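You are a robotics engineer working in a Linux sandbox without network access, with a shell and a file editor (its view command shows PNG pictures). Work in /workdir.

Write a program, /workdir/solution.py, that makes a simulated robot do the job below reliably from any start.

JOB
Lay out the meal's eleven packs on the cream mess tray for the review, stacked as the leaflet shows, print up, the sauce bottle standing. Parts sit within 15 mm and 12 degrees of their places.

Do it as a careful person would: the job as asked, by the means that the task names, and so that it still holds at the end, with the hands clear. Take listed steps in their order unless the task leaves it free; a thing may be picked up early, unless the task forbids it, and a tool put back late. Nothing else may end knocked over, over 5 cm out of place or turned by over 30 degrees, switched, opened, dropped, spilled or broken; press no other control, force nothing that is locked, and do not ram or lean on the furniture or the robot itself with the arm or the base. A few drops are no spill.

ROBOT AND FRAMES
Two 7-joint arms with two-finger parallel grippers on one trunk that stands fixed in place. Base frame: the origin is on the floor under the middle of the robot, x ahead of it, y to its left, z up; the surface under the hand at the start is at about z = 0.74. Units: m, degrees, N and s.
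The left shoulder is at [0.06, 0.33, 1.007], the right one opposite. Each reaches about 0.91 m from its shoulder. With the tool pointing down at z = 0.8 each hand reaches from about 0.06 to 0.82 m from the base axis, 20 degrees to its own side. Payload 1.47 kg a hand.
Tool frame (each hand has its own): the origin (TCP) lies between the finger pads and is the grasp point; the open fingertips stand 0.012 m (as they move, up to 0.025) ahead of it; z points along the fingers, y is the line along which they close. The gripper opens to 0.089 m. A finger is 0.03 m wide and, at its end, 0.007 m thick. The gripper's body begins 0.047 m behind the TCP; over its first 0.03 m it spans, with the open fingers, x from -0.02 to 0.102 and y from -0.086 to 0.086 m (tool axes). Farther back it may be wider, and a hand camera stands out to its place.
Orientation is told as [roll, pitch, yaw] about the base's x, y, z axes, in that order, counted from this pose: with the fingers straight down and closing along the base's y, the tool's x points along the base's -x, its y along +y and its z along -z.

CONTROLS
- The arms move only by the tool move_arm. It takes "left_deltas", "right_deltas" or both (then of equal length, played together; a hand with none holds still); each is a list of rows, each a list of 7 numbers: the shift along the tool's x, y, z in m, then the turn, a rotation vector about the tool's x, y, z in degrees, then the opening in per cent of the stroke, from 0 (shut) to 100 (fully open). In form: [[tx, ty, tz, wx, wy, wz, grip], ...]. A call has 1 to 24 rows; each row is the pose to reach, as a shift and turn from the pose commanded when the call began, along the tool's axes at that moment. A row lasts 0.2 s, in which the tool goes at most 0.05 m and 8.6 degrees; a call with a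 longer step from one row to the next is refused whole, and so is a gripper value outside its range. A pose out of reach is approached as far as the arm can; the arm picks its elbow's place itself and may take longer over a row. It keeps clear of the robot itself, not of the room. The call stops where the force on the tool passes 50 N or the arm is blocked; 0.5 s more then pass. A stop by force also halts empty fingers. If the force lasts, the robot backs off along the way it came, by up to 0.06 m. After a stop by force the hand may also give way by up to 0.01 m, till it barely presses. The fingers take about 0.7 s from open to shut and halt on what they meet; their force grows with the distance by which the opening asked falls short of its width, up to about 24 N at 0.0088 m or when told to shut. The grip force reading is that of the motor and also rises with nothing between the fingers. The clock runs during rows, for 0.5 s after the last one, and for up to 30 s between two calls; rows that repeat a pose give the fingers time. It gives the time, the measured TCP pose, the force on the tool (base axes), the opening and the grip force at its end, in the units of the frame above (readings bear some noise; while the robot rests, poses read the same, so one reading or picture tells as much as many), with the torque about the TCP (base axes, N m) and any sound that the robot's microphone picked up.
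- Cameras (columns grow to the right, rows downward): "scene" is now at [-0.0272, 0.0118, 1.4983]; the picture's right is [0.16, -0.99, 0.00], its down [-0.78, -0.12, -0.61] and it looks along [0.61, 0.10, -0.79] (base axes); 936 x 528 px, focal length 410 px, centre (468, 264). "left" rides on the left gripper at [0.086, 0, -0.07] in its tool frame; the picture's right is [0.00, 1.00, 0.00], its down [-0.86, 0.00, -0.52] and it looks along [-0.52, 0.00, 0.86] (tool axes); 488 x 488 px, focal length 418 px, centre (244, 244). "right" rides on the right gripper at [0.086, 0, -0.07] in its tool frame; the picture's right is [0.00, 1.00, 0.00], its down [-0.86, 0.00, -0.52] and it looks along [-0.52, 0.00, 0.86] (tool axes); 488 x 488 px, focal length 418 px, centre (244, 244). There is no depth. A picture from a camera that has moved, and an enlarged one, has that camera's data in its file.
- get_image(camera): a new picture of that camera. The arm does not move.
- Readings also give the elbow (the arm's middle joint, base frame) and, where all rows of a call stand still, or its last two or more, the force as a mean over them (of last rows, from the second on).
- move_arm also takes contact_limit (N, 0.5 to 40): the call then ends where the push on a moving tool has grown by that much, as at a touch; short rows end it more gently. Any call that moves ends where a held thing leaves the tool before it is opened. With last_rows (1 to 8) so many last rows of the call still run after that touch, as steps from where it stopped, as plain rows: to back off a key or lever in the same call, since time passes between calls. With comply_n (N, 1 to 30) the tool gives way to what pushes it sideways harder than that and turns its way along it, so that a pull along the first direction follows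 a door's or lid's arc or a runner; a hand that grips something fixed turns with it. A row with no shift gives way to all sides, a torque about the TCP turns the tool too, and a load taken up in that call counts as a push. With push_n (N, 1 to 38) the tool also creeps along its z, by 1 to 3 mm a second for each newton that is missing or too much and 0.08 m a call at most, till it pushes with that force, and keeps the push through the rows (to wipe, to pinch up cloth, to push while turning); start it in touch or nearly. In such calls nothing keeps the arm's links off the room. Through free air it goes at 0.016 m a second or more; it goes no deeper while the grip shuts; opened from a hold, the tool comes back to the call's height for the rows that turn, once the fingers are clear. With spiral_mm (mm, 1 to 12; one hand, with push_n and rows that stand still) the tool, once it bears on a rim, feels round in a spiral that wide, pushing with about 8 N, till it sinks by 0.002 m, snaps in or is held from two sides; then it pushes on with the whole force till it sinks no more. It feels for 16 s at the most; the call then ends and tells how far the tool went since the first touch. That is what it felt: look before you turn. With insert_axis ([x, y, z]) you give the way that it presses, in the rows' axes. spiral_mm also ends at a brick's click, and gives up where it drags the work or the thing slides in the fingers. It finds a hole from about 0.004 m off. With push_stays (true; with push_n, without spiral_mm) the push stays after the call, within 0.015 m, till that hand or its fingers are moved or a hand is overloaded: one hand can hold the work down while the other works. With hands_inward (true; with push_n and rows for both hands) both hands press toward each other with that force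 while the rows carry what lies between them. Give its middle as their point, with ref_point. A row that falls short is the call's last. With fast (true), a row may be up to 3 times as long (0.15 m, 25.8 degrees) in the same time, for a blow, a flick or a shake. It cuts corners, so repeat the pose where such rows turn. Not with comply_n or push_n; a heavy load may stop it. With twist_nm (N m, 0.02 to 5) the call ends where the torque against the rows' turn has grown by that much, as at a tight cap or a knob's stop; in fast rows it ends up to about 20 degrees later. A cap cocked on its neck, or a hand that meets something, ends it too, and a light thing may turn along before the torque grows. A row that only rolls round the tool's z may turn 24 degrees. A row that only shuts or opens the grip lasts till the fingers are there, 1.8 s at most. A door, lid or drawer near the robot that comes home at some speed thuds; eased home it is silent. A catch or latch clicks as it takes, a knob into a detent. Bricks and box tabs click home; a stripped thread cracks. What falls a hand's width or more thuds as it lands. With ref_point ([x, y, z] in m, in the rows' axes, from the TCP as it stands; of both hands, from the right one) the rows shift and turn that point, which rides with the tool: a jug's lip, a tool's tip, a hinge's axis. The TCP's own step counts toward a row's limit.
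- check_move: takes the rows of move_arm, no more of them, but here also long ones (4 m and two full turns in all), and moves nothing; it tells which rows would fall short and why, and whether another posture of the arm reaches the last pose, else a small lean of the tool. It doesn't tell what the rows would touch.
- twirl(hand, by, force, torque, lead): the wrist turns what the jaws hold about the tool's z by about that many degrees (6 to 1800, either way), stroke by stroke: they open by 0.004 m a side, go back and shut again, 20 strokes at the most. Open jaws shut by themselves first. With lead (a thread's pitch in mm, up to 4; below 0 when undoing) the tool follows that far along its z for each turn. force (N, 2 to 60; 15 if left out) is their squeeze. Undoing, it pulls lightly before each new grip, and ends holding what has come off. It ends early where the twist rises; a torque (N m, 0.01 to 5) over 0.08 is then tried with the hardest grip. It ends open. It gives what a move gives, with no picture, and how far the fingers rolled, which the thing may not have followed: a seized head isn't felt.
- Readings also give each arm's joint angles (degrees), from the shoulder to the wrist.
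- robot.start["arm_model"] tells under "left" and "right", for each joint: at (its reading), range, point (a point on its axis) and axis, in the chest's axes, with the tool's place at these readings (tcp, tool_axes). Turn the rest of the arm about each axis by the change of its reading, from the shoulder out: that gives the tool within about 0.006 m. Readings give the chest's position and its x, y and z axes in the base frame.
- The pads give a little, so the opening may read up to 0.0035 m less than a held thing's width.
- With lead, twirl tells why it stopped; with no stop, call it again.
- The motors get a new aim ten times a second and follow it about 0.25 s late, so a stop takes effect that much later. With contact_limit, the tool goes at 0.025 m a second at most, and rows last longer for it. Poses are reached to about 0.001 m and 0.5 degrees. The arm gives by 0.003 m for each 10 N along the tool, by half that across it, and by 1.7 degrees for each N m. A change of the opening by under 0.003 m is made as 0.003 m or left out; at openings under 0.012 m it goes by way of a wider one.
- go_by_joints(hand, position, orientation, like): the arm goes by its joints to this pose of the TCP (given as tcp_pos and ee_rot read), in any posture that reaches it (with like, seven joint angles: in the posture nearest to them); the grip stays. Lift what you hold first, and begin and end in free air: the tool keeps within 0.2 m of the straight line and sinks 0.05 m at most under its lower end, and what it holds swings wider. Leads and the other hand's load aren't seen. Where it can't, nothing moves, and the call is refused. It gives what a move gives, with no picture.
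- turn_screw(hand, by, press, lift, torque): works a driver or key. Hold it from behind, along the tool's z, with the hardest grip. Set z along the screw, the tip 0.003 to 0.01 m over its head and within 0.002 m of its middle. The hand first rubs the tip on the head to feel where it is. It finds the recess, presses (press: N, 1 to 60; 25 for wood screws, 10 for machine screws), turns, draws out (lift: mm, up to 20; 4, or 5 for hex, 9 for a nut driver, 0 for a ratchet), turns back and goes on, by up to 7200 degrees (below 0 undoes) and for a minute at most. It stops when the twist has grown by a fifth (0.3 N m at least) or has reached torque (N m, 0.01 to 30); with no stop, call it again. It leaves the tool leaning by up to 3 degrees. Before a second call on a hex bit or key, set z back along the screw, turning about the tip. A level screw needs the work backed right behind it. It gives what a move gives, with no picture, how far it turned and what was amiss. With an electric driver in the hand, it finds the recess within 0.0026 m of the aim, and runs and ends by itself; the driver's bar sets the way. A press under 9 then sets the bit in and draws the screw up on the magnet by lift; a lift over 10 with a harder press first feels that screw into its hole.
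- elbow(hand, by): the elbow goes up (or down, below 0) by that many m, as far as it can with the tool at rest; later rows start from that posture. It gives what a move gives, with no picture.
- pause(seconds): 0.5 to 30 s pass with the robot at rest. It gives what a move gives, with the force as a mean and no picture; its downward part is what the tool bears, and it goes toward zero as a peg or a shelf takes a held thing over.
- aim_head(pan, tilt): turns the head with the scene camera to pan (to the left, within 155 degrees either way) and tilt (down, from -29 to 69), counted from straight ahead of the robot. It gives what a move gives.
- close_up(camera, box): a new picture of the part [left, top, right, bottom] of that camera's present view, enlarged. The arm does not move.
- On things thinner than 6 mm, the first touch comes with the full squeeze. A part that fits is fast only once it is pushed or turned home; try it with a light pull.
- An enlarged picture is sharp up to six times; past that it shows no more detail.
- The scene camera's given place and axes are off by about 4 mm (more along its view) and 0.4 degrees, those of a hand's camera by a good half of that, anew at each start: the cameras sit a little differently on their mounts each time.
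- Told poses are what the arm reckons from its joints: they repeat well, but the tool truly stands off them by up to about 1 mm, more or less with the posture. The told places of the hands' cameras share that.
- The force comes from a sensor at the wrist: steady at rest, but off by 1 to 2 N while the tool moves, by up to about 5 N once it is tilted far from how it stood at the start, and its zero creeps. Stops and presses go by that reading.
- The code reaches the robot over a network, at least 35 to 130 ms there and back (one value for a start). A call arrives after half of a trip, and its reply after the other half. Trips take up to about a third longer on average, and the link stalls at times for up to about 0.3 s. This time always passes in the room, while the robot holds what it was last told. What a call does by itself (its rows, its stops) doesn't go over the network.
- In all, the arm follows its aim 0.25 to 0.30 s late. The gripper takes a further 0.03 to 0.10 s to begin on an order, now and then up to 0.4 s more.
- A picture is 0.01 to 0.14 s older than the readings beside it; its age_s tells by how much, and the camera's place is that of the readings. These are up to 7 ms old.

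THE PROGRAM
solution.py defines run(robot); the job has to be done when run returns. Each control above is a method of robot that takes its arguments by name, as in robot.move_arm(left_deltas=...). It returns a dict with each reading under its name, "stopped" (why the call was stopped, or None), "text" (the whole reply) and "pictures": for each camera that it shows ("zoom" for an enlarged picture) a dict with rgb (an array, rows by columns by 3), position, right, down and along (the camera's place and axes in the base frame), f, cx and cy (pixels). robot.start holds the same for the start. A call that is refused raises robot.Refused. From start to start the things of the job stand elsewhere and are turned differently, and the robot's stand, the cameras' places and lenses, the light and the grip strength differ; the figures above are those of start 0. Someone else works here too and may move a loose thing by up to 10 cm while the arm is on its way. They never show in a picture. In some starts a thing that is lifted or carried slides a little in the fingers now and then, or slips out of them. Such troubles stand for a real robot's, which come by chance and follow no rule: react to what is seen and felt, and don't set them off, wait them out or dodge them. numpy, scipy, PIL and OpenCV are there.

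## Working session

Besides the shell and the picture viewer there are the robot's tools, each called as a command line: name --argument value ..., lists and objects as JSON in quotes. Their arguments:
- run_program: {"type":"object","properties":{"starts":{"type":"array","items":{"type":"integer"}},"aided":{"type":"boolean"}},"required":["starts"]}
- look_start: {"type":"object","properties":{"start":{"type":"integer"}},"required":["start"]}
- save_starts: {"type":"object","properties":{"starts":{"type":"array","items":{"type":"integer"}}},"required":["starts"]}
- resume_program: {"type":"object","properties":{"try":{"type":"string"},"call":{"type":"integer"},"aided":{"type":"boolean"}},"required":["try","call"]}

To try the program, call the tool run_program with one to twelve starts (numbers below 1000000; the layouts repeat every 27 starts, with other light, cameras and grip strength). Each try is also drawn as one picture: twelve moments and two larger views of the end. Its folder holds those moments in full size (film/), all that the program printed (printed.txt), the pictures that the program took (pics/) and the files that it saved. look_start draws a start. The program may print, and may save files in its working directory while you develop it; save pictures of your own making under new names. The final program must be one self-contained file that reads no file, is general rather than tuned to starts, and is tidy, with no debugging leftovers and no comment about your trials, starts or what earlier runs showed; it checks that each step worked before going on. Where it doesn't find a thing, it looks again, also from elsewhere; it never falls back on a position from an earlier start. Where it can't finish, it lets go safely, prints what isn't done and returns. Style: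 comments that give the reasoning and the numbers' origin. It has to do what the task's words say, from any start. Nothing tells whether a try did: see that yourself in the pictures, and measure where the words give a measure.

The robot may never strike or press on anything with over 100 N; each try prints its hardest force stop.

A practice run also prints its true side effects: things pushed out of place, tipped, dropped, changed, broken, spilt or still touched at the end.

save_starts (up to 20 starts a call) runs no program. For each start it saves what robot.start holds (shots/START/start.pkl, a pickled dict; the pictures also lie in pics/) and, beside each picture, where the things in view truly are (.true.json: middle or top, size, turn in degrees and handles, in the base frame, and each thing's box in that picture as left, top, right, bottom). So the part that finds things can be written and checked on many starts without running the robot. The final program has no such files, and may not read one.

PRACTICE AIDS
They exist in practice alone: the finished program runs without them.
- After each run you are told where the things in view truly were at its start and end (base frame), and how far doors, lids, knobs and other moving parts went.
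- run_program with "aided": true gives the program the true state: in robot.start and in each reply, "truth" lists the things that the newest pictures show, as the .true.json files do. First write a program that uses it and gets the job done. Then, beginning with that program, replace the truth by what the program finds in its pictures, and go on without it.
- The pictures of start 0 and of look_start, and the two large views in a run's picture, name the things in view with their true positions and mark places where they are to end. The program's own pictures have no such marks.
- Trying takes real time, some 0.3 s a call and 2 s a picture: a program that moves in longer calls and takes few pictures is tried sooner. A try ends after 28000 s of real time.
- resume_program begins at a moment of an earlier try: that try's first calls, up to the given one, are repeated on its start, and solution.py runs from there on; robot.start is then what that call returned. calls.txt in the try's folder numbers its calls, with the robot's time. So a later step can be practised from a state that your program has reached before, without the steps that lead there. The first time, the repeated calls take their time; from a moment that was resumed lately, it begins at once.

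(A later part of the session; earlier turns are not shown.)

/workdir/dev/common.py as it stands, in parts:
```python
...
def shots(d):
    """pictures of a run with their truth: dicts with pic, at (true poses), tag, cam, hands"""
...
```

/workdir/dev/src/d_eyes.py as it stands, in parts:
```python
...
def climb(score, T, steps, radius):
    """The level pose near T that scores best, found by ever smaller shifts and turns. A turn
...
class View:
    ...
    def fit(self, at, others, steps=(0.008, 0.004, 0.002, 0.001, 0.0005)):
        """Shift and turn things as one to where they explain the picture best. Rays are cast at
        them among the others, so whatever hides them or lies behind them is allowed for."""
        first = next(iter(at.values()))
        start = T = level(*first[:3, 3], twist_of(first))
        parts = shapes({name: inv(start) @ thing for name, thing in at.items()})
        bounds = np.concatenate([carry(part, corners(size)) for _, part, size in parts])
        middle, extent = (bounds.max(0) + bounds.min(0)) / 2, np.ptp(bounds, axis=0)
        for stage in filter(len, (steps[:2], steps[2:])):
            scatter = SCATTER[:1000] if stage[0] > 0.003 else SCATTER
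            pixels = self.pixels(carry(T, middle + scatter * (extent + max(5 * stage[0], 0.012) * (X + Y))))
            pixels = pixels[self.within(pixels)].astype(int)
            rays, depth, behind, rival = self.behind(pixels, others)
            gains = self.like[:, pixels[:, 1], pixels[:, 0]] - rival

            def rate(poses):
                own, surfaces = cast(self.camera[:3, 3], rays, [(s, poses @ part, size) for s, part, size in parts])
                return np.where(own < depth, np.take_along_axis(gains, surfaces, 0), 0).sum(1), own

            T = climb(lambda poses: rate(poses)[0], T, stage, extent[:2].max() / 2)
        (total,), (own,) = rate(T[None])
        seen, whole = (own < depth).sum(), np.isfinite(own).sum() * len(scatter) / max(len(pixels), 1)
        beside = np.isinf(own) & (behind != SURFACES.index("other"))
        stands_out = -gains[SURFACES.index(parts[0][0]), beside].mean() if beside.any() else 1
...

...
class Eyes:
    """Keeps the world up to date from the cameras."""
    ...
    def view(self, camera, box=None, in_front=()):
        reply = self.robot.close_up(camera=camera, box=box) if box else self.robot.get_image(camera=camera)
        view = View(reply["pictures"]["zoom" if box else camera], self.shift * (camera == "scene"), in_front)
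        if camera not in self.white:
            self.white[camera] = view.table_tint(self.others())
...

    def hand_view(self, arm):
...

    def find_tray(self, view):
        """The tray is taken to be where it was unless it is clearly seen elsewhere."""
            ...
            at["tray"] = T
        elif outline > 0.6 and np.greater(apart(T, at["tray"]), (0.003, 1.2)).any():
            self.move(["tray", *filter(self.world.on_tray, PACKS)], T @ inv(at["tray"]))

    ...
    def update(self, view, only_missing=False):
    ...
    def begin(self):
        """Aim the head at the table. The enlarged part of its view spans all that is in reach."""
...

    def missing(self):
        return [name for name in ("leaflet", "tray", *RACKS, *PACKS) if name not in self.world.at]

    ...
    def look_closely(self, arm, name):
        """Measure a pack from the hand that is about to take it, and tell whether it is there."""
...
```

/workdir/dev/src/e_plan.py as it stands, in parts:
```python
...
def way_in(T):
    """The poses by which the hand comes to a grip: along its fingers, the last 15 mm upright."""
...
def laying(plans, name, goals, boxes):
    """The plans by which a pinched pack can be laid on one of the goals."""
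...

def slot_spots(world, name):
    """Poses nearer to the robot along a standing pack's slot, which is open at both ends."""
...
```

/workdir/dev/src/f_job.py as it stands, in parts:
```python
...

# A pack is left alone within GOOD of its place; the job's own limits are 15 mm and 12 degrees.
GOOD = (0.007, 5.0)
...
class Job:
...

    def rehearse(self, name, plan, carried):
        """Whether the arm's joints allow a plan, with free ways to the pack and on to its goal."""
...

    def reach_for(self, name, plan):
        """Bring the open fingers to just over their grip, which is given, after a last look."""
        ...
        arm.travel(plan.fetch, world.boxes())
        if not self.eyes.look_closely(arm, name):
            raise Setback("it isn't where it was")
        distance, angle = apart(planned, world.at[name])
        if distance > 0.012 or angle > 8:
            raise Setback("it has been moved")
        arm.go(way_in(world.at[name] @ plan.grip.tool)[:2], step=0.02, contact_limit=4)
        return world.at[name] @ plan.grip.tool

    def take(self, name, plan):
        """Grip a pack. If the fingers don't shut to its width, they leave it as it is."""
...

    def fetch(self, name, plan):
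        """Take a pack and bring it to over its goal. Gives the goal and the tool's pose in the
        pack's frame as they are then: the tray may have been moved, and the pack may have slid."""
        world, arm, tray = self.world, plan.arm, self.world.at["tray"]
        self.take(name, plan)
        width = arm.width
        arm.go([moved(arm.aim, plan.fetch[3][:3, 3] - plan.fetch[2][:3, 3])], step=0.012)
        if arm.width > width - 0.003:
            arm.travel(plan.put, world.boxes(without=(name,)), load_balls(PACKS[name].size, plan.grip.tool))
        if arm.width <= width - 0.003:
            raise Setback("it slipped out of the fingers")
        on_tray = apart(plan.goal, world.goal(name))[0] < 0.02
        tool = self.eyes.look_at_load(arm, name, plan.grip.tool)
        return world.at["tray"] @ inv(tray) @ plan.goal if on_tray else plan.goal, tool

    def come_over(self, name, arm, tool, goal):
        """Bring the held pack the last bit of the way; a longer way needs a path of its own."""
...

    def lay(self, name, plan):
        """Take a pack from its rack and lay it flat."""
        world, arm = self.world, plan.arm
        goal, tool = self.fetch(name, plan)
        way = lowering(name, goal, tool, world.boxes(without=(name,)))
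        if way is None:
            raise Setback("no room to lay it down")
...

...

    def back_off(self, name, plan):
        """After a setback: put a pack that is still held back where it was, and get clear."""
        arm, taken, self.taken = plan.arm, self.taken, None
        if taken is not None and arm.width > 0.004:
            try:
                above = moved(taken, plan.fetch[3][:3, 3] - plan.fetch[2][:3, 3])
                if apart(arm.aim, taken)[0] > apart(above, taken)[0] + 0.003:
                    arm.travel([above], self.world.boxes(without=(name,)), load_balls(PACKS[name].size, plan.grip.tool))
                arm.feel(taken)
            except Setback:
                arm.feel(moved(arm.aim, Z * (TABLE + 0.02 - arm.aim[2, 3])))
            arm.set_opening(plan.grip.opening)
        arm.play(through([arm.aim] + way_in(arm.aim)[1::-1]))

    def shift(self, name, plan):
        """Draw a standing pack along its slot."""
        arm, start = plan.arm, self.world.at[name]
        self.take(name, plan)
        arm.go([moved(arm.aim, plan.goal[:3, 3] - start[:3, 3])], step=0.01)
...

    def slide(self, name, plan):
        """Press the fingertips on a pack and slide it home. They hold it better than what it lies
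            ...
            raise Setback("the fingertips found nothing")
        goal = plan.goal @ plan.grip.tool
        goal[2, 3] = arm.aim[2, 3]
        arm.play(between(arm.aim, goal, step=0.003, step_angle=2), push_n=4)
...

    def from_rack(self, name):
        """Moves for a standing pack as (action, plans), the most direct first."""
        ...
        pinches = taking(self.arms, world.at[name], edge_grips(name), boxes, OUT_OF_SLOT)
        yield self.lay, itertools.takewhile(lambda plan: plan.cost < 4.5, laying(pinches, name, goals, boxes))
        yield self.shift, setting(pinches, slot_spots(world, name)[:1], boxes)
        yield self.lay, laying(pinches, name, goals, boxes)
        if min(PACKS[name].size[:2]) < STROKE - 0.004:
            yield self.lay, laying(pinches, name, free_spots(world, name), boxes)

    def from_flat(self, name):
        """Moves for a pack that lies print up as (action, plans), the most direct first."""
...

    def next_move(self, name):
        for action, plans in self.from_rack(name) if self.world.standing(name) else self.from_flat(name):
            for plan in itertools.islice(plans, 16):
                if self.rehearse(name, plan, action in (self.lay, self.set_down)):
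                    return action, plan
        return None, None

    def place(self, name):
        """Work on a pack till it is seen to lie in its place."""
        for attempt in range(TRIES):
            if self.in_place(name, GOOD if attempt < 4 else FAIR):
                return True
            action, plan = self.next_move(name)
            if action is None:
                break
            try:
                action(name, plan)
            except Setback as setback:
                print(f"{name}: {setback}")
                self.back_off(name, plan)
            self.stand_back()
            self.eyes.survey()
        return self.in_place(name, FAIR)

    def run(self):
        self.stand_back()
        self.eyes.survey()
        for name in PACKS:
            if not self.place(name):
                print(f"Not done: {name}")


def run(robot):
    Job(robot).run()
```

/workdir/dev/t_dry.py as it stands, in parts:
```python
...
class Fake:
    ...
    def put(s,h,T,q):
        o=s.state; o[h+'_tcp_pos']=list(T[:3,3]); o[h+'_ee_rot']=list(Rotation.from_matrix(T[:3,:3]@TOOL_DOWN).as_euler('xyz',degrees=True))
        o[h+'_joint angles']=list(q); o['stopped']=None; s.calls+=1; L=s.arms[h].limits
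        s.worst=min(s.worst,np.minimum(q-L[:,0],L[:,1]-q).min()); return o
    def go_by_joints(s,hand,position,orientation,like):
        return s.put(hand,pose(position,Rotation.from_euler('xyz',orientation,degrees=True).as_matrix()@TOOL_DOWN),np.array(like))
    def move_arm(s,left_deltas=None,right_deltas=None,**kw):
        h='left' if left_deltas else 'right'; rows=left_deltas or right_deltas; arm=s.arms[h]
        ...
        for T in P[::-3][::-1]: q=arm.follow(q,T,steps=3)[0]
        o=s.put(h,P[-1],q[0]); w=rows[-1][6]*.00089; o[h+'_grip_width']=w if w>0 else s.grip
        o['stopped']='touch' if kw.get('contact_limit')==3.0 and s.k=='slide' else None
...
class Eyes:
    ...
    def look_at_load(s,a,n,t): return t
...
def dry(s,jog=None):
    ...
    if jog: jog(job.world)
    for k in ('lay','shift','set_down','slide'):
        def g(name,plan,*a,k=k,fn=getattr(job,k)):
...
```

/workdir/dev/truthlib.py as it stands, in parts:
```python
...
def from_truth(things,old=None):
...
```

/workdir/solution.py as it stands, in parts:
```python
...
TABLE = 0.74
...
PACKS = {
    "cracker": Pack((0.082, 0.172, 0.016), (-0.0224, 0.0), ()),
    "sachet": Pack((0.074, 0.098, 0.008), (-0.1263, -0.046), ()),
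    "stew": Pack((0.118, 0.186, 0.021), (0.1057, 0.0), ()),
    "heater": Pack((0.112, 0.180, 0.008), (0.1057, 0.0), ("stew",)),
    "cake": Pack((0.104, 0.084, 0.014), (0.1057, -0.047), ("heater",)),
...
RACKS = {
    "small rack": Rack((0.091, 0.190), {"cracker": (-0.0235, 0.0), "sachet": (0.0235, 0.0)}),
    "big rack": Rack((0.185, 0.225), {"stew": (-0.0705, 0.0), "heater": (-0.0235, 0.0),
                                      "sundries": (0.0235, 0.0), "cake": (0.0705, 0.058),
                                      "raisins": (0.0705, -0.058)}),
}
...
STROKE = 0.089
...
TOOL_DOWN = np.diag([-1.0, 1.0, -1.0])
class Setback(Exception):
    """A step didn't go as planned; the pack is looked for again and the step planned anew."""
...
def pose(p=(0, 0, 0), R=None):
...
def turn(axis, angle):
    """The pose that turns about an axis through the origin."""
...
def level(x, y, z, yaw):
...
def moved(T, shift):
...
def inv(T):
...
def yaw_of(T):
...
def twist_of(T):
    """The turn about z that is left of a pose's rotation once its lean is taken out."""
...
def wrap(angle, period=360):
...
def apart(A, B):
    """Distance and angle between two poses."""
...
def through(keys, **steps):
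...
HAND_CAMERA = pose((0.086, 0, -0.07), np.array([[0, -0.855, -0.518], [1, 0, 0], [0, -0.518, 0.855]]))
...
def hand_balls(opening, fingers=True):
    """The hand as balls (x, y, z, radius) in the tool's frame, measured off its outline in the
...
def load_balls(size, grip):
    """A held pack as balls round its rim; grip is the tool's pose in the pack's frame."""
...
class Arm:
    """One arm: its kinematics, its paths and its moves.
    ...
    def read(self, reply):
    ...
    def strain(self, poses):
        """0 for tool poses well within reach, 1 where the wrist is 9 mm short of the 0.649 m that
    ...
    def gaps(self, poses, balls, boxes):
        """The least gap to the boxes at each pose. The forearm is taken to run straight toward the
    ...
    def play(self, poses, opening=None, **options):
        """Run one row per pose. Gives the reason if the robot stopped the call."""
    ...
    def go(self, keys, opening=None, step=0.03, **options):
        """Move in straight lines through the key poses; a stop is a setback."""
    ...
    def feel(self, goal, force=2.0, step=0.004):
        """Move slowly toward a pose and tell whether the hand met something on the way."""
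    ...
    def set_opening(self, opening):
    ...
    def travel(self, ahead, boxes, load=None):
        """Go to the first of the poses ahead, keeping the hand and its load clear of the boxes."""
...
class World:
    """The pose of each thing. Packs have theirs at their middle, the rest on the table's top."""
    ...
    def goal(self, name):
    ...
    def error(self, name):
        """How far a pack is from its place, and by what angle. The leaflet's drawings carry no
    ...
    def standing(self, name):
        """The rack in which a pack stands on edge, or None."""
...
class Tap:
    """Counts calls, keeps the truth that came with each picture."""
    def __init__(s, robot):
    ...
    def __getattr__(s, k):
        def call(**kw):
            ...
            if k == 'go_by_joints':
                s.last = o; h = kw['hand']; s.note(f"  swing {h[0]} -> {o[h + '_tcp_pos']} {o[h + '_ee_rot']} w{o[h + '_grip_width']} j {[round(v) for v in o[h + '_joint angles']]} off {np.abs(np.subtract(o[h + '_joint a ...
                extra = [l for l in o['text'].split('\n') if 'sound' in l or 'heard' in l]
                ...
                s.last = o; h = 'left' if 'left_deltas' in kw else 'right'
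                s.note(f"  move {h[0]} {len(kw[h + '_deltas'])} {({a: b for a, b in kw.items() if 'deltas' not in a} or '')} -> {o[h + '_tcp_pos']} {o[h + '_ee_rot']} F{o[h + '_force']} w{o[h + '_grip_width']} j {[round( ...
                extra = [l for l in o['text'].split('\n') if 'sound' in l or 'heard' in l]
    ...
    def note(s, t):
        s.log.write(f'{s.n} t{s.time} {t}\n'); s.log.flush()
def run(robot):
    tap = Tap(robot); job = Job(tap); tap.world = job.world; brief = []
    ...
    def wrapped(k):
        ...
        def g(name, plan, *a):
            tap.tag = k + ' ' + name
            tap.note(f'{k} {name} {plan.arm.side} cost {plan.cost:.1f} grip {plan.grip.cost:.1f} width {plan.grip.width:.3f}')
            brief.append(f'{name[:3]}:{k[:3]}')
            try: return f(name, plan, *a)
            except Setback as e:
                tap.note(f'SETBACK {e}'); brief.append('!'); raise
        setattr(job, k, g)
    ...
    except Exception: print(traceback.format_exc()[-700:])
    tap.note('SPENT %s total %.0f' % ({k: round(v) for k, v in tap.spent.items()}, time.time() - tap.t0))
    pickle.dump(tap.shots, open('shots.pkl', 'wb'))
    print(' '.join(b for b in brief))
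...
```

```bash
cd /workdir/dev; cp -r src src_v2; python3 - <<'E'
p='src/d_eyes.py'; s=open(p).read()
s=s.replace('''            T = climb(lambda poses: rate(poses)[0], T, stage, extent[:2].max() / 2)
''','''            T = climb(lambda poses: rate(poses)[0], T, stage, np.inf if is_round else extent[:2].max() / 2)
''')
s=s.replace('''        start = T = level(*first[:3, 3], twist_of(first))
''','''        start = T = level(*first[:3, 3], twist_of(first))
        is_round = "bottle" in at and first[2, 2] > 0.9
''')
s=s.replace('''    def missing(self):''','''    def watch_tray(self):
        """The arm hides much of the tray now, so only a clear shift counts."""
        self.find_tray(self.view("scene", self.box), (0.008, 3))

    def missing(self):''')
s=s.replace('''    def find_tray(self, view):''','''    def find_tray(self, view, least=(0.003, 1.2)):''').replace('''(0.003, 1.2)).any():''','''least).any():''')
open(p,'w').write(s)

p='src/e_plan.py'; s=open(p).read()
s=s[:s.index('def slot_spots(')].rstrip()+'\n'
open(p,'w').write(s)

p='src/f_job.py'; s=open(p).read()
a=s.index('# A pack is left alone'); b=s.index('    def rehearse(')
s=s[:a]+'''# A pack is left alone within GOOD of its place. One that has been seen so, or that four tries
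# haven't got there, may be FAIR. The job's own limits are 15 mm and 12 degrees.
GOOD = (0.007, 5.0)
FAIR = (0.011, 9.0)
TRIES = 9


class Moved(Setback):
    """The hand's own camera has found the pack somewhat elsewhere, which calls for a new plan."""


class Job:
    def __init__(self, robot):
        self.robot, self.world = robot, World()
        self.arms = [Arm(robot, "left"), Arm(robot, "right")]
        self.eyes = Eyes(robot, self.world)
        self.taken = None  # while a pack is held: the hand's pose where it was gripped
        self.tries, self.accepted, self.failed = dict.fromkeys(PACKS, 0), set(), []

    def stand_back(self):
        """Take both hands out of the scene camera's view and out of each other's way."""
        for arm in self.arms:
            home = pose((0.32, 0.56 * arm.sign, 1.04)) @ turn(Z, 180 + 20 * arm.sign) @ pose(R=TOOL_DOWN)
            for rise in (0, 0.05, 0.05):
                if apart(arm.aim, home)[0] > 0.01:
                    try:
                        if rise:
                            arm.go([moved(arm.aim, Z * rise)], contact_limit=10)
                        arm.travel([home], self.world.boxes(open_wells=True))
                    except Setback as setback:
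                        print(f"{arm.side} hand: {setback}")

    def from_above(self, arm, point):
        """A view of a point from 0.42 m over it, which takes in the whole tray; None if the arm
        can't get there. For far points the camera stays nearer and looks outward."""
        boxes, out = self.world.boxes(), point - arm.shoulder
        for tilt in (0, 12, 24, 36):
            camera = level(*point, np.degrees(np.arctan2(out[1], out[0]))) @ turn(Y, -tilt) @ pose(Z * 0.42, np.array([-Y, -X, -Z]).T)
            T = camera @ inv(HAND_CAMERA)
            if arm.strain(T) < 0.8:
                try:
                    arm.travel([T], boxes)
                    return self.eyes.hand_view(arm)
                except Setback:
                    continue
        return None

    def search(self, names):
        """Look for what the enlarged view doesn't show: in the whole view, then with the hands."""
        def lacking():
            return any(name not in self.world.at for name in names)

        if lacking():
            self.eyes.update(self.eyes.view("scene"), only_missing=True)
        for x, y in itertools.product((0.72, 0.48), (0.42, 0.12, -0.12, -0.42)):
            if lacking():
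                view = self.from_above(self.arms[y < 0], np.array([x, y, TABLE]))
                self.stand_back()
                if view:
                    self.eyes.update(view, only_missing=True)

    def calibrate(self):
        """Measure the tray with both hands. That also gives their cameras the table's tint."""
        trays = []
        for arm in self.arms:
            view = self.from_above(arm, self.world.at["tray"][:3, 3])
            self.stand_back()
            T, outline = view.tray(self.world.at["tray"]) if view else (None, 0)
            if outline > 0.6 and apart(T, self.world.at["tray"])[0] < 0.03:
                trays.append(T)
        if trays:
            self.eyes.calibrate(trays)

'''+s[b:]
s=s.replace('''        if not self.eyes.look_closely(arm, name):
            raise Setback("it isn't where it was")
        distance, angle = apart(planned, world.at[name])
        if distance > 0.012 or angle > 8:
            raise Setback("it has been moved")
''','''        if not self.eyes.look_closely(arm, name):
            del world.at[name]
            raise Setback("it isn't where it was")
        distance, angle = apart(planned, world.at[name])
        if distance > 0.014 or angle > 8:
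            raise Moved("it has been moved")
''')
a=s.index('    def fetch(self'); b=s.index('    def come_over(')
s=s[:a]+'''    def fetch(self, name, plan):
        """Take a pack and bring it to over its goal, which is given: it may have moved with the tray."""
        world, arm, tray = self.world, plan.arm, self.world.at["tray"]
        self.take(name, plan)
        width = arm.width
        arm.go([moved(arm.aim, plan.fetch[3][:3, 3] - plan.fetch[2][:3, 3])], step=0.012)
        if arm.width > width - 0.003:
            arm.travel(plan.put, world.boxes(without=(name,)), load_balls(PACKS[name].size, plan.grip.tool))
        if arm.width <= width - 0.003:
            raise Setback("it slipped out of the fingers")
        if apart(plan.goal, world.goal(name))[0] > 0.02:
            return plan.goal
        self.eyes.watch_tray()
        return world.at["tray"] @ inv(tray) @ plan.goal

'''+s[b:]
s=s.replace('goal, tool = self.fetch(name, plan)','goal, tool = self.fetch(name, plan), plan.grip.tool')
a=s.index('    def back_off('); b=s.index('    def slide(')
s=s[:a]+'''    def back_off(self, name, plan):
        """After a setback: put a pack that is still held back where it was, and get clear."""
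        arm, taken, self.taken = plan.arm, self.taken, None
        if taken is not None and arm.width > 0.004:
            try:
                above = moved(taken, plan.fetch[3][:3, 3] - plan.fetch[2][:3, 3])
                if apart(arm.aim, taken)[0] > apart(above, taken)[0] + 0.003:
                    arm.travel([above], self.world.boxes(without=(name,)), load_balls(PACKS[name].size, plan.grip.tool))
                arm.feel(taken)
            except Setback:
                arm.feel(moved(arm.aim, Z * (TABLE + 0.02 - arm.aim[2, 3])))
            arm.set_opening(plan.grip.opening)
        if taken is not None:
            del self.world.at[name]
        if arm.gaps([arm.aim], hand_balls(arm.width), self.world.boxes())[0] < 0.02 or taken is not None:
            arm.play(through([arm.aim] + way_in(arm.aim)[1::-1]))

'''+s[b:]
s=s.replace('''        world, arm = self.world, plan.arm
        tool = self.reach_for(name, plan)
        if not arm.feel(''','''        world, arm = self.world, plan.arm
        motion = plan.goal @ inv(world.at[name])  # as the scene camera, which sees the tray too, has it
        tool = self.reach_for(name, plan)
        if not arm.feel(''').replace('''        goal = plan.goal @ plan.grip.tool
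        goal[2, 3]''','''        goal = motion @ tool
        goal[2, 3]''')
a=s.index('        yield self.lay, itertools.takewhile'); b=s.index('        if min(PACKS[name].size[:2]) < STROKE')
s=s[:a]+'''        yield self.lay, laying(pinches, name, goals, boxes)
'''+s[b:]
a=s.index('    def next_move(')
s=s[:a]+'''    def next_move(self, name):
        """The best move that the arms can make. One like those that have failed is the last resort."""
        world, last_resort = self.world, None
        for action, plans in self.from_rack(name) if world.standing(name) else self.from_flat(name):
            for plan in itertools.islice(plans, 16):
                failed = any(arm is plan.arm and np.less(apart(grip, plan.fetch[2]), (0.015, 14)).all()
                             for arm, grip in self.failed)
                if not (failed and last_resort) and self.rehearse(name, plan, action != self.slide):
                    if not failed:
                        return action, plan
                    last_resort = action, plan
        return last_resort

    def in_place(self, name, limits):
        return name in self.world.at and np.less_equal(self.world.error(name), limits).all()

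    def next_pack(self):
        """The first pack in the leaflet's order that needs work and can have it: what it is to lie
        on is there, and nothing lies on it yet."""
        for name, pack in PACKS.items():
            if self.in_place(name, FAIR if name in self.accepted or self.tries[name] >= 4 else GOOD):
                self.accepted.add(name)
            elif (self.tries[name] < TRIES and all(self.in_place(below, (0.02, 15)) for below in pack.on)
                  and not any(name in PACKS[above].on and self.in_place(above, (0.03, 90)) for above in PACKS)):
                return name
        return None

    def work_on(self, name):
        """Make one move with a pack and see what came of it."""
        self.tries[name] += 1
        self.accepted.discard(name)
        self.search([name])
        move = name in self.world.at and self.next_move(name)
        if not move:
            # One more look, from above, may show it to lie otherwise than it seemed to.
            self.tries[name] += TRIES // 2
            self.world.at.pop(name, None)
            return self.eyes.survey()
        action, plan = move
        try:
            action(name, plan)
        except Moved:
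            return self.stand_back()
        except (Setback, self.robot.Refused) as setback:
            print(f"{name}: {setback}")
            self.failed.append((plan.arm, plan.fetch[2]))
            self.back_off(name, plan)
        self.stand_back()
        self.eyes.survey()

    def run(self):
        self.stand_back()
        self.eyes.begin()
        self.eyes.survey()
        self.search(self.eyes.missing())
        if "tray" not in self.world.at:
            return print("Not done: the tray wasn't found, so no pack is laid out.")
        self.calibrate()
        for name in iter(self.next_pack, None):
            self.work_on(name)
        undone = [name for name in PACKS if not self.in_place(name, (0.015, 12))]
        print(f"Not done: {', '.join(undone)}." if undone else "All eleven packs are seen in their places.")


def run(robot):
    Job(robot).run()
'''
open(p,'w').write(s)
E
cat > harness.py <<'E'

# ======================= development harness (not part of the solution) =======================
import pickle, time, traceback
class Tap:
    """Counts calls, keeps the truth that came with each picture."""
    def __init__(s, robot):
        s.r = robot; s.start = robot.start; s.Refused = robot.Refused; s.n = 0; s.truth = None; s.shots = []; s.tag = ''; s.time = 0
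        s.log = open('log.txt', 'w'); s.world = None; s.spent = {}; s.t0 = time.time(); s.last = robot.start
    def __getattr__(s, k):
        def call(**kw):
            s.n += 1
            t0 = time.time()
            try: o = getattr(s.r, k)(**kw)
            except s.Refused as e: s.note(f'  REFUSED {k} {str(e)[:100]}'); raise
            s.spent[k] = s.spent.get(k, 0) + time.time() - t0; s.time = o.get('time', s.time)
            if o.get('pictures'):
                s.truth = o.get('truth')
                for c, p in o['pictures'].items():
                    s.shots.append(dict(n=s.n, cam=c, of=kw.get('camera'), tag=s.tag, truth=s.truth, at=dict(s.world.at), shift=s.job.eyes.shift.copy(), white=dict(s.job.eyes.white),
                                        hands={h: (s.last[h + '_tcp_pos'], s.last[h + '_ee_rot'], s.last[h + '_grip_width']) for h in ('left', 'right')}))
            if k == 'go_by_joints':
                s.last = o; h = kw['hand']; s.note(f"  swing {h[0]} -> {o[h + '_tcp_pos']} {o[h + '_ee_rot']} w{o[h + '_grip_width']} j {[round(v) for v in o[h + '_joint angles']]} off {np.abs(np.subtract(o[h + '_joint angles'], kw['like'])).max():.0f} {o['stopped'] or ''}")
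            if k == 'move_arm':
                s.last = o; h = 'left' if 'left_deltas' in kw else 'right'
                s.note(f"  move {h[0]} {len(kw[h + '_deltas'])} {({a: b for a, b in kw.items() if 'deltas' not in a} or '')} -> {o[h + '_tcp_pos']} {o[h + '_ee_rot']} F{o[h + '_force']} w{o[h + '_grip_width']} j {[round(v) for v in o[h + '_joint angles']]} {o['stopped'] or ''} {o.get('sound') or ''}")
            extra = [l for l in o['text'].split('\n') if 'sound' in l or 'heard' in l]
            if extra: s.note('    ' + ' '.join(extra)[:200])
            return o
        return call
    def note(s, t):
        s.log.write(f'{s.n} t{s.time} {t}\n'); s.log.flush()
def off_by(n, T, U):
    o = inv(T) @ U; tilt = np.degrees(np.arccos(np.clip(o[2, 2], -1, 1)))
    return np.linalg.norm(o[:3, 3]) * 1e3, tilt if n == 'bottle' else apart(T, U)[1] if n not in PACKS or abs(T[2, 2]) < .5 else max(tilt, abs(wrap(yaw_of(o), 180)))
def run(robot):
    tap = Tap(robot); job = Job(tap); tap.world = job.world; tap.job = job; brief = []; true = {}
    def wrapped(k):
        f = getattr(job, k)
        def g(name, plan, *a):
            tap.tag = k + ' ' + name
            tap.note(f'{k} {name} {plan.arm.side} cost {plan.cost:.1f} grip {plan.grip.cost:.1f} width {plan.grip.width:.3f}')
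            brief.append(f'{name[:3]}:{k[:3]}')
            try: return f(name, plan, *a)
            except Setback as e:
                tap.note(f'SETBACK {e}'); brief.append('!'); raise
        setattr(job, k, g)
    for k in ACTIONS: wrapped(k)
    def compare(names):
        if not tap.truth: return
        true.update(from_truth(tap.truth, true))
        for n in names:
            if n in true and n != 'leaflet':
                if n not in job.world.at: tap.note('LOST ' + n); brief.append('lost-' + n); continue
                d, a = off_by(n, true[n], job.world.at[n])
                if d > 12 or a > 7: tap.note('MISSEEN %s %.0f/%.0f' % (n, d, a)); brief.append('mis-%s%.0f/%.0f' % (n[:3], d, a))
    survey, closely = job.eyes.survey, job.eyes.look_closely
    def surveyed(*a, **k):
        r = survey(*a, **k); n = tap.tag.split()[-1] if tap.tag else None
        compare([n] if n else [*RACKS, 'tray', 'matches', 'mints', 'jam', 'bottle'])
        if n and n in job.world.at:
            o = inv(job.world.goal(n)) @ job.world.at[n]
            t = '(%.0f %.0f/%.0f)' % (*(o[:2, 3] * 1e3), job.world.error(n)[1]); u = ''
            if n in true:
                w = World(); w.at = true; o = inv(w.goal(n)) @ true[n]; u = ' true (%.0f %.0f %.0f/%.0f)' % (*(o[:3, 3] * 1e3), w.error(n)[1])
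            tap.note('RESULT ' + n + t + u)
            if not job.in_place(n, GOOD): brief.append(t)
        return r
    def looked(arm, name):
        r = closely(arm, name); compare([name]); return r
    job.eyes.survey, job.eyes.look_closely = surveyed, looked
    exec(HOOK, globals(), dict(job=job, tap=tap))
    try: job.run()
    except Exception: print(traceback.format_exc()[-700:])
    tap.note('SPENT %s total %.0f' % ({k: round(v) for k, v in tap.spent.items()}, time.time() - tap.t0))
    pickle.dump(tap.shots, open('shots.pkl', 'wb'))
    line = ' '.join(brief); tap.note('BRIEF ' + line)
    for w in ('cra:lay', 'sac:lay', 'ste:lay', 'hea:lay', 'cak:lay', 'rai:lay', 'sun:lay', 'mat:set', 'min:set', 'jam:set', 'bot:set'): line = line.replace(w, w[:3])
    print(line)
ACTIONS = ('lay', 'set_down', 'slide')
E
cat > build.sh <<'E'
#!/bin/bash
# build.sh final | dev [hookfile]
cd /workdir; cat dev/src/*.py > solution.py
if [ "$1" != final ]; then
  cat dev/truthlib.py dev/harness.py >> solution.py
  python3 -c "import sys;print('HOOK =',repr(open(sys.argv[1]).read() if len(sys.argv)>1 else ''))" $2 >> solution.py
  python3 dev/lint.py
else python3 dev/lint.py v; fi
wc -l solution.py
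E
./build.sh dev; cat lint.py | head -20; cat t_dry.py
```

```text
1474 solution.py
import ast,builtins,symtable,sys,re
src=open('/workdir/solution.py').read(); top=symtable.symtable(src,'s','exec')
defined={s.get_name() for s in top.get_symbols() if s.is_assigned() or s.is_imported() or s.is_namespace()}|set(dir(builtins))
def walk(t):
    for s in t.get_symbols():
        if s.is_global() and s.is_referenced() and s.get_name() not in defined: print('UNDEFINED',s.get_name(),'in',t.get_name())
    for c in t.get_children(): walk(c)
walk(top)
tree=ast.parse(src)
attrs={n.attr for n in ast.walk(tree) if isinstance(n,ast.Attribute) and isinstance(n.ctx,ast.Store)}|{n.name for n in ast.walk(tree) if isinstance(n,ast.FunctionDef)}
for n in ast.walk(tree):
    if isinstance(n,ast.Attribute) and isinstance(n.value,ast.Name) and n.value.id in('self','arm','world','view') and n.attr not in attrs: print('ATTR?',n.value.id,n.attr,n.lineno)
if len(sys.argv)>1:
    for d in sorted(defined-set(dir(builtins))|{n.name for n in ast.walk(tree) if isinstance(n,ast.FunctionDef)}):
        if len(re.findall(r'\b'+d+r'\b',src))<2: print('unused',d)
    print('long lines',[i+1 for i,l in enumerate(src.split('\n')) if len(l)>120])
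"""Dry run of the whole job on a kinematic stand-in."""
exec(open('/workdir/dev/common.py').read())
import traceback
class Fake:
    Refused=KeyError
    def __init__(s,start): s.start=start; s.state=dict(start); s.calls=0; s.rows=0; s.arms=None; s.grip=.016; s.worst=999; s.k=None
    def put(s,h,T,q):
        o=s.state; o[h+'_tcp_pos']=list(T[:3,3]); o[h+'_ee_rot']=list(Rotation.from_matrix(T[:3,:3]@TOOL_DOWN).as_euler('xyz',degrees=True))
        o[h+'_joint angles']=list(q); o['stopped']=None; s.calls+=1; L=s.arms[h].limits
        s.worst=min(s.worst,np.minimum(q-L[:,0],L[:,1]-q).min()); return o
    def go_by_joints(s,hand,position,orientation,like):
        return s.put(hand,pose(position,Rotation.from_euler('xyz',orientation,degrees=True).as_matrix()@TOOL_DOWN),np.array(like))
    def move_arm(s,left_deltas=None,right_deltas=None,**kw):
        h='left' if left_deltas else 'right'; rows=left_deltas or right_deltas; arm=s.arms[h]
        P=[arm.aim@pose(r[:3],Rotation.from_rotvec(r[3:6],degrees=True).as_matrix()) for r in rows]; s.rows+=len(rows)
        for A,B in zip([arm.aim]+P,P):
            d,a=apart(A,B); assert d<=.05 and a<=8.6,(d,a)
        q=arm.joints[None]
        for T in P[::-3][::-1]: q=arm.follow(q,T,steps=3)[0]
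        o=s.put(h,P[-1],q[0]); w=rows[-1][6]*.00089; o[h+'_grip_width']=w if w>0 else s.grip
        o['stopped']='touch' if kw.get('contact_limit')==3.0 and s.k=='slide' else None
        return o
class Eyes:
    def __init__(s,*a): pass
    def look_at_load(s,a,n,t): return t
    def __getattr__(s,k): return lambda *a,**k: True
def dry(s,jog=None):
    r,w=layout(s); f=Fake(r.start); job=Job(f); job.world.at.update(w.at); f.arms={a.side:a for a in job.arms}; out=[]
    if jog: jog(job.world)
    for k in ('lay','shift','set_down','slide'):
        def g(name,plan,*a,k=k,fn=getattr(job,k)):
            f.k=k; f.grip=min(plan.grip.width,.085); out.append('%s%s%s%.1f'%(name[:2]+':','' if k in('lay','set_down') else k+'-',plan.arm.side[0],plan.cost)); return fn(name,plan,*a)
        setattr(job,k,g)
    t0=time.time()
    try: job.run()
    except Exception: print(traceback.format_exc()[-600:])
    print(s,' '.join(out),f.calls,'%.0f'%f.worst,'%.0fs'%(time.time()-t0),flush=True)
if __name__=='__main__':
    for s in (map(int,sys.argv[1:]) if sys.argv[1:] else range(27)): dry(s)
```

```bash
cd /workdir/dev; python3 - <<'E'
s=open('t_dry.py').read()
s=s.replace("    def look_at_load(s,a,n,t): return t\n","    def missing(s): return []\n    def hand_view(s,a): return None\n").replace("('lay','shift','set_down','slide')","('lay','set_down','slide')")
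open('t_dry.py','w').write(s)
E
export OMP_NUM_THREADS=1; (python3 t_dry.py 0 4 8 & python3 t_dry.py 11 19 20; wait)
```

```text
All eleven packs are seen in their places.
11 cr:l0.1 sa:l0.1 st:r0.1 he:r0.1 ca:r0.1 ra:r0.2 su:r0.1 ma:l0.7 mi:l0.3 ja:l0.8 bo:l2.4 188 12 7s
All eleven packs are seen in their places.
0 cr:l0.0 sa:l0.0 st:r2.0 he:r2.0 ca:l0.1 ra:r0.0 su:r0.0 ma:l4.0 mi:l0.3 ja:l0.8 bo:l0.4 175 31 8s
All eleven packs are seen in their places.
19 cr:l1.0 sa:l0.9 st:r0.3 he:r0.4 ca:r0.1 ra:r1.0 su:r0.2 ma:l4.1 mi:r0.3 ja:l2.0 bo:r1.4 189 12 7s
All eleven packs are seen in their places.
4 cr:l0.0 sa:l0.1 st:r0.2 he:r0.2 ca:r0.2 ra:r0.2 su:r0.2 ma:l0.9 mi:l0.3 ja:l0.9 bo:l0.4 188 8 7s
All eleven packs are seen in their places.
20 cr:l0.1 sa:l0.1 st:r0.1 he:r0.1 ca:r0.1 ra:r1.3 su:r0.1 ma:l0.7 mi:l0.3 ja:l0.9 bo:l2.7 185 13 6s
All eleven packs are seen in their places.
8 cr:l0.1 sa:l0.5 st:r0.3 he:r0.9 ca:r0.1 ra:r0.1 su:r0.1 ma:l0.6 mi:l8.5 mi:r0.3 ja:l0.8 bo:l0.7 203 13 8s
```

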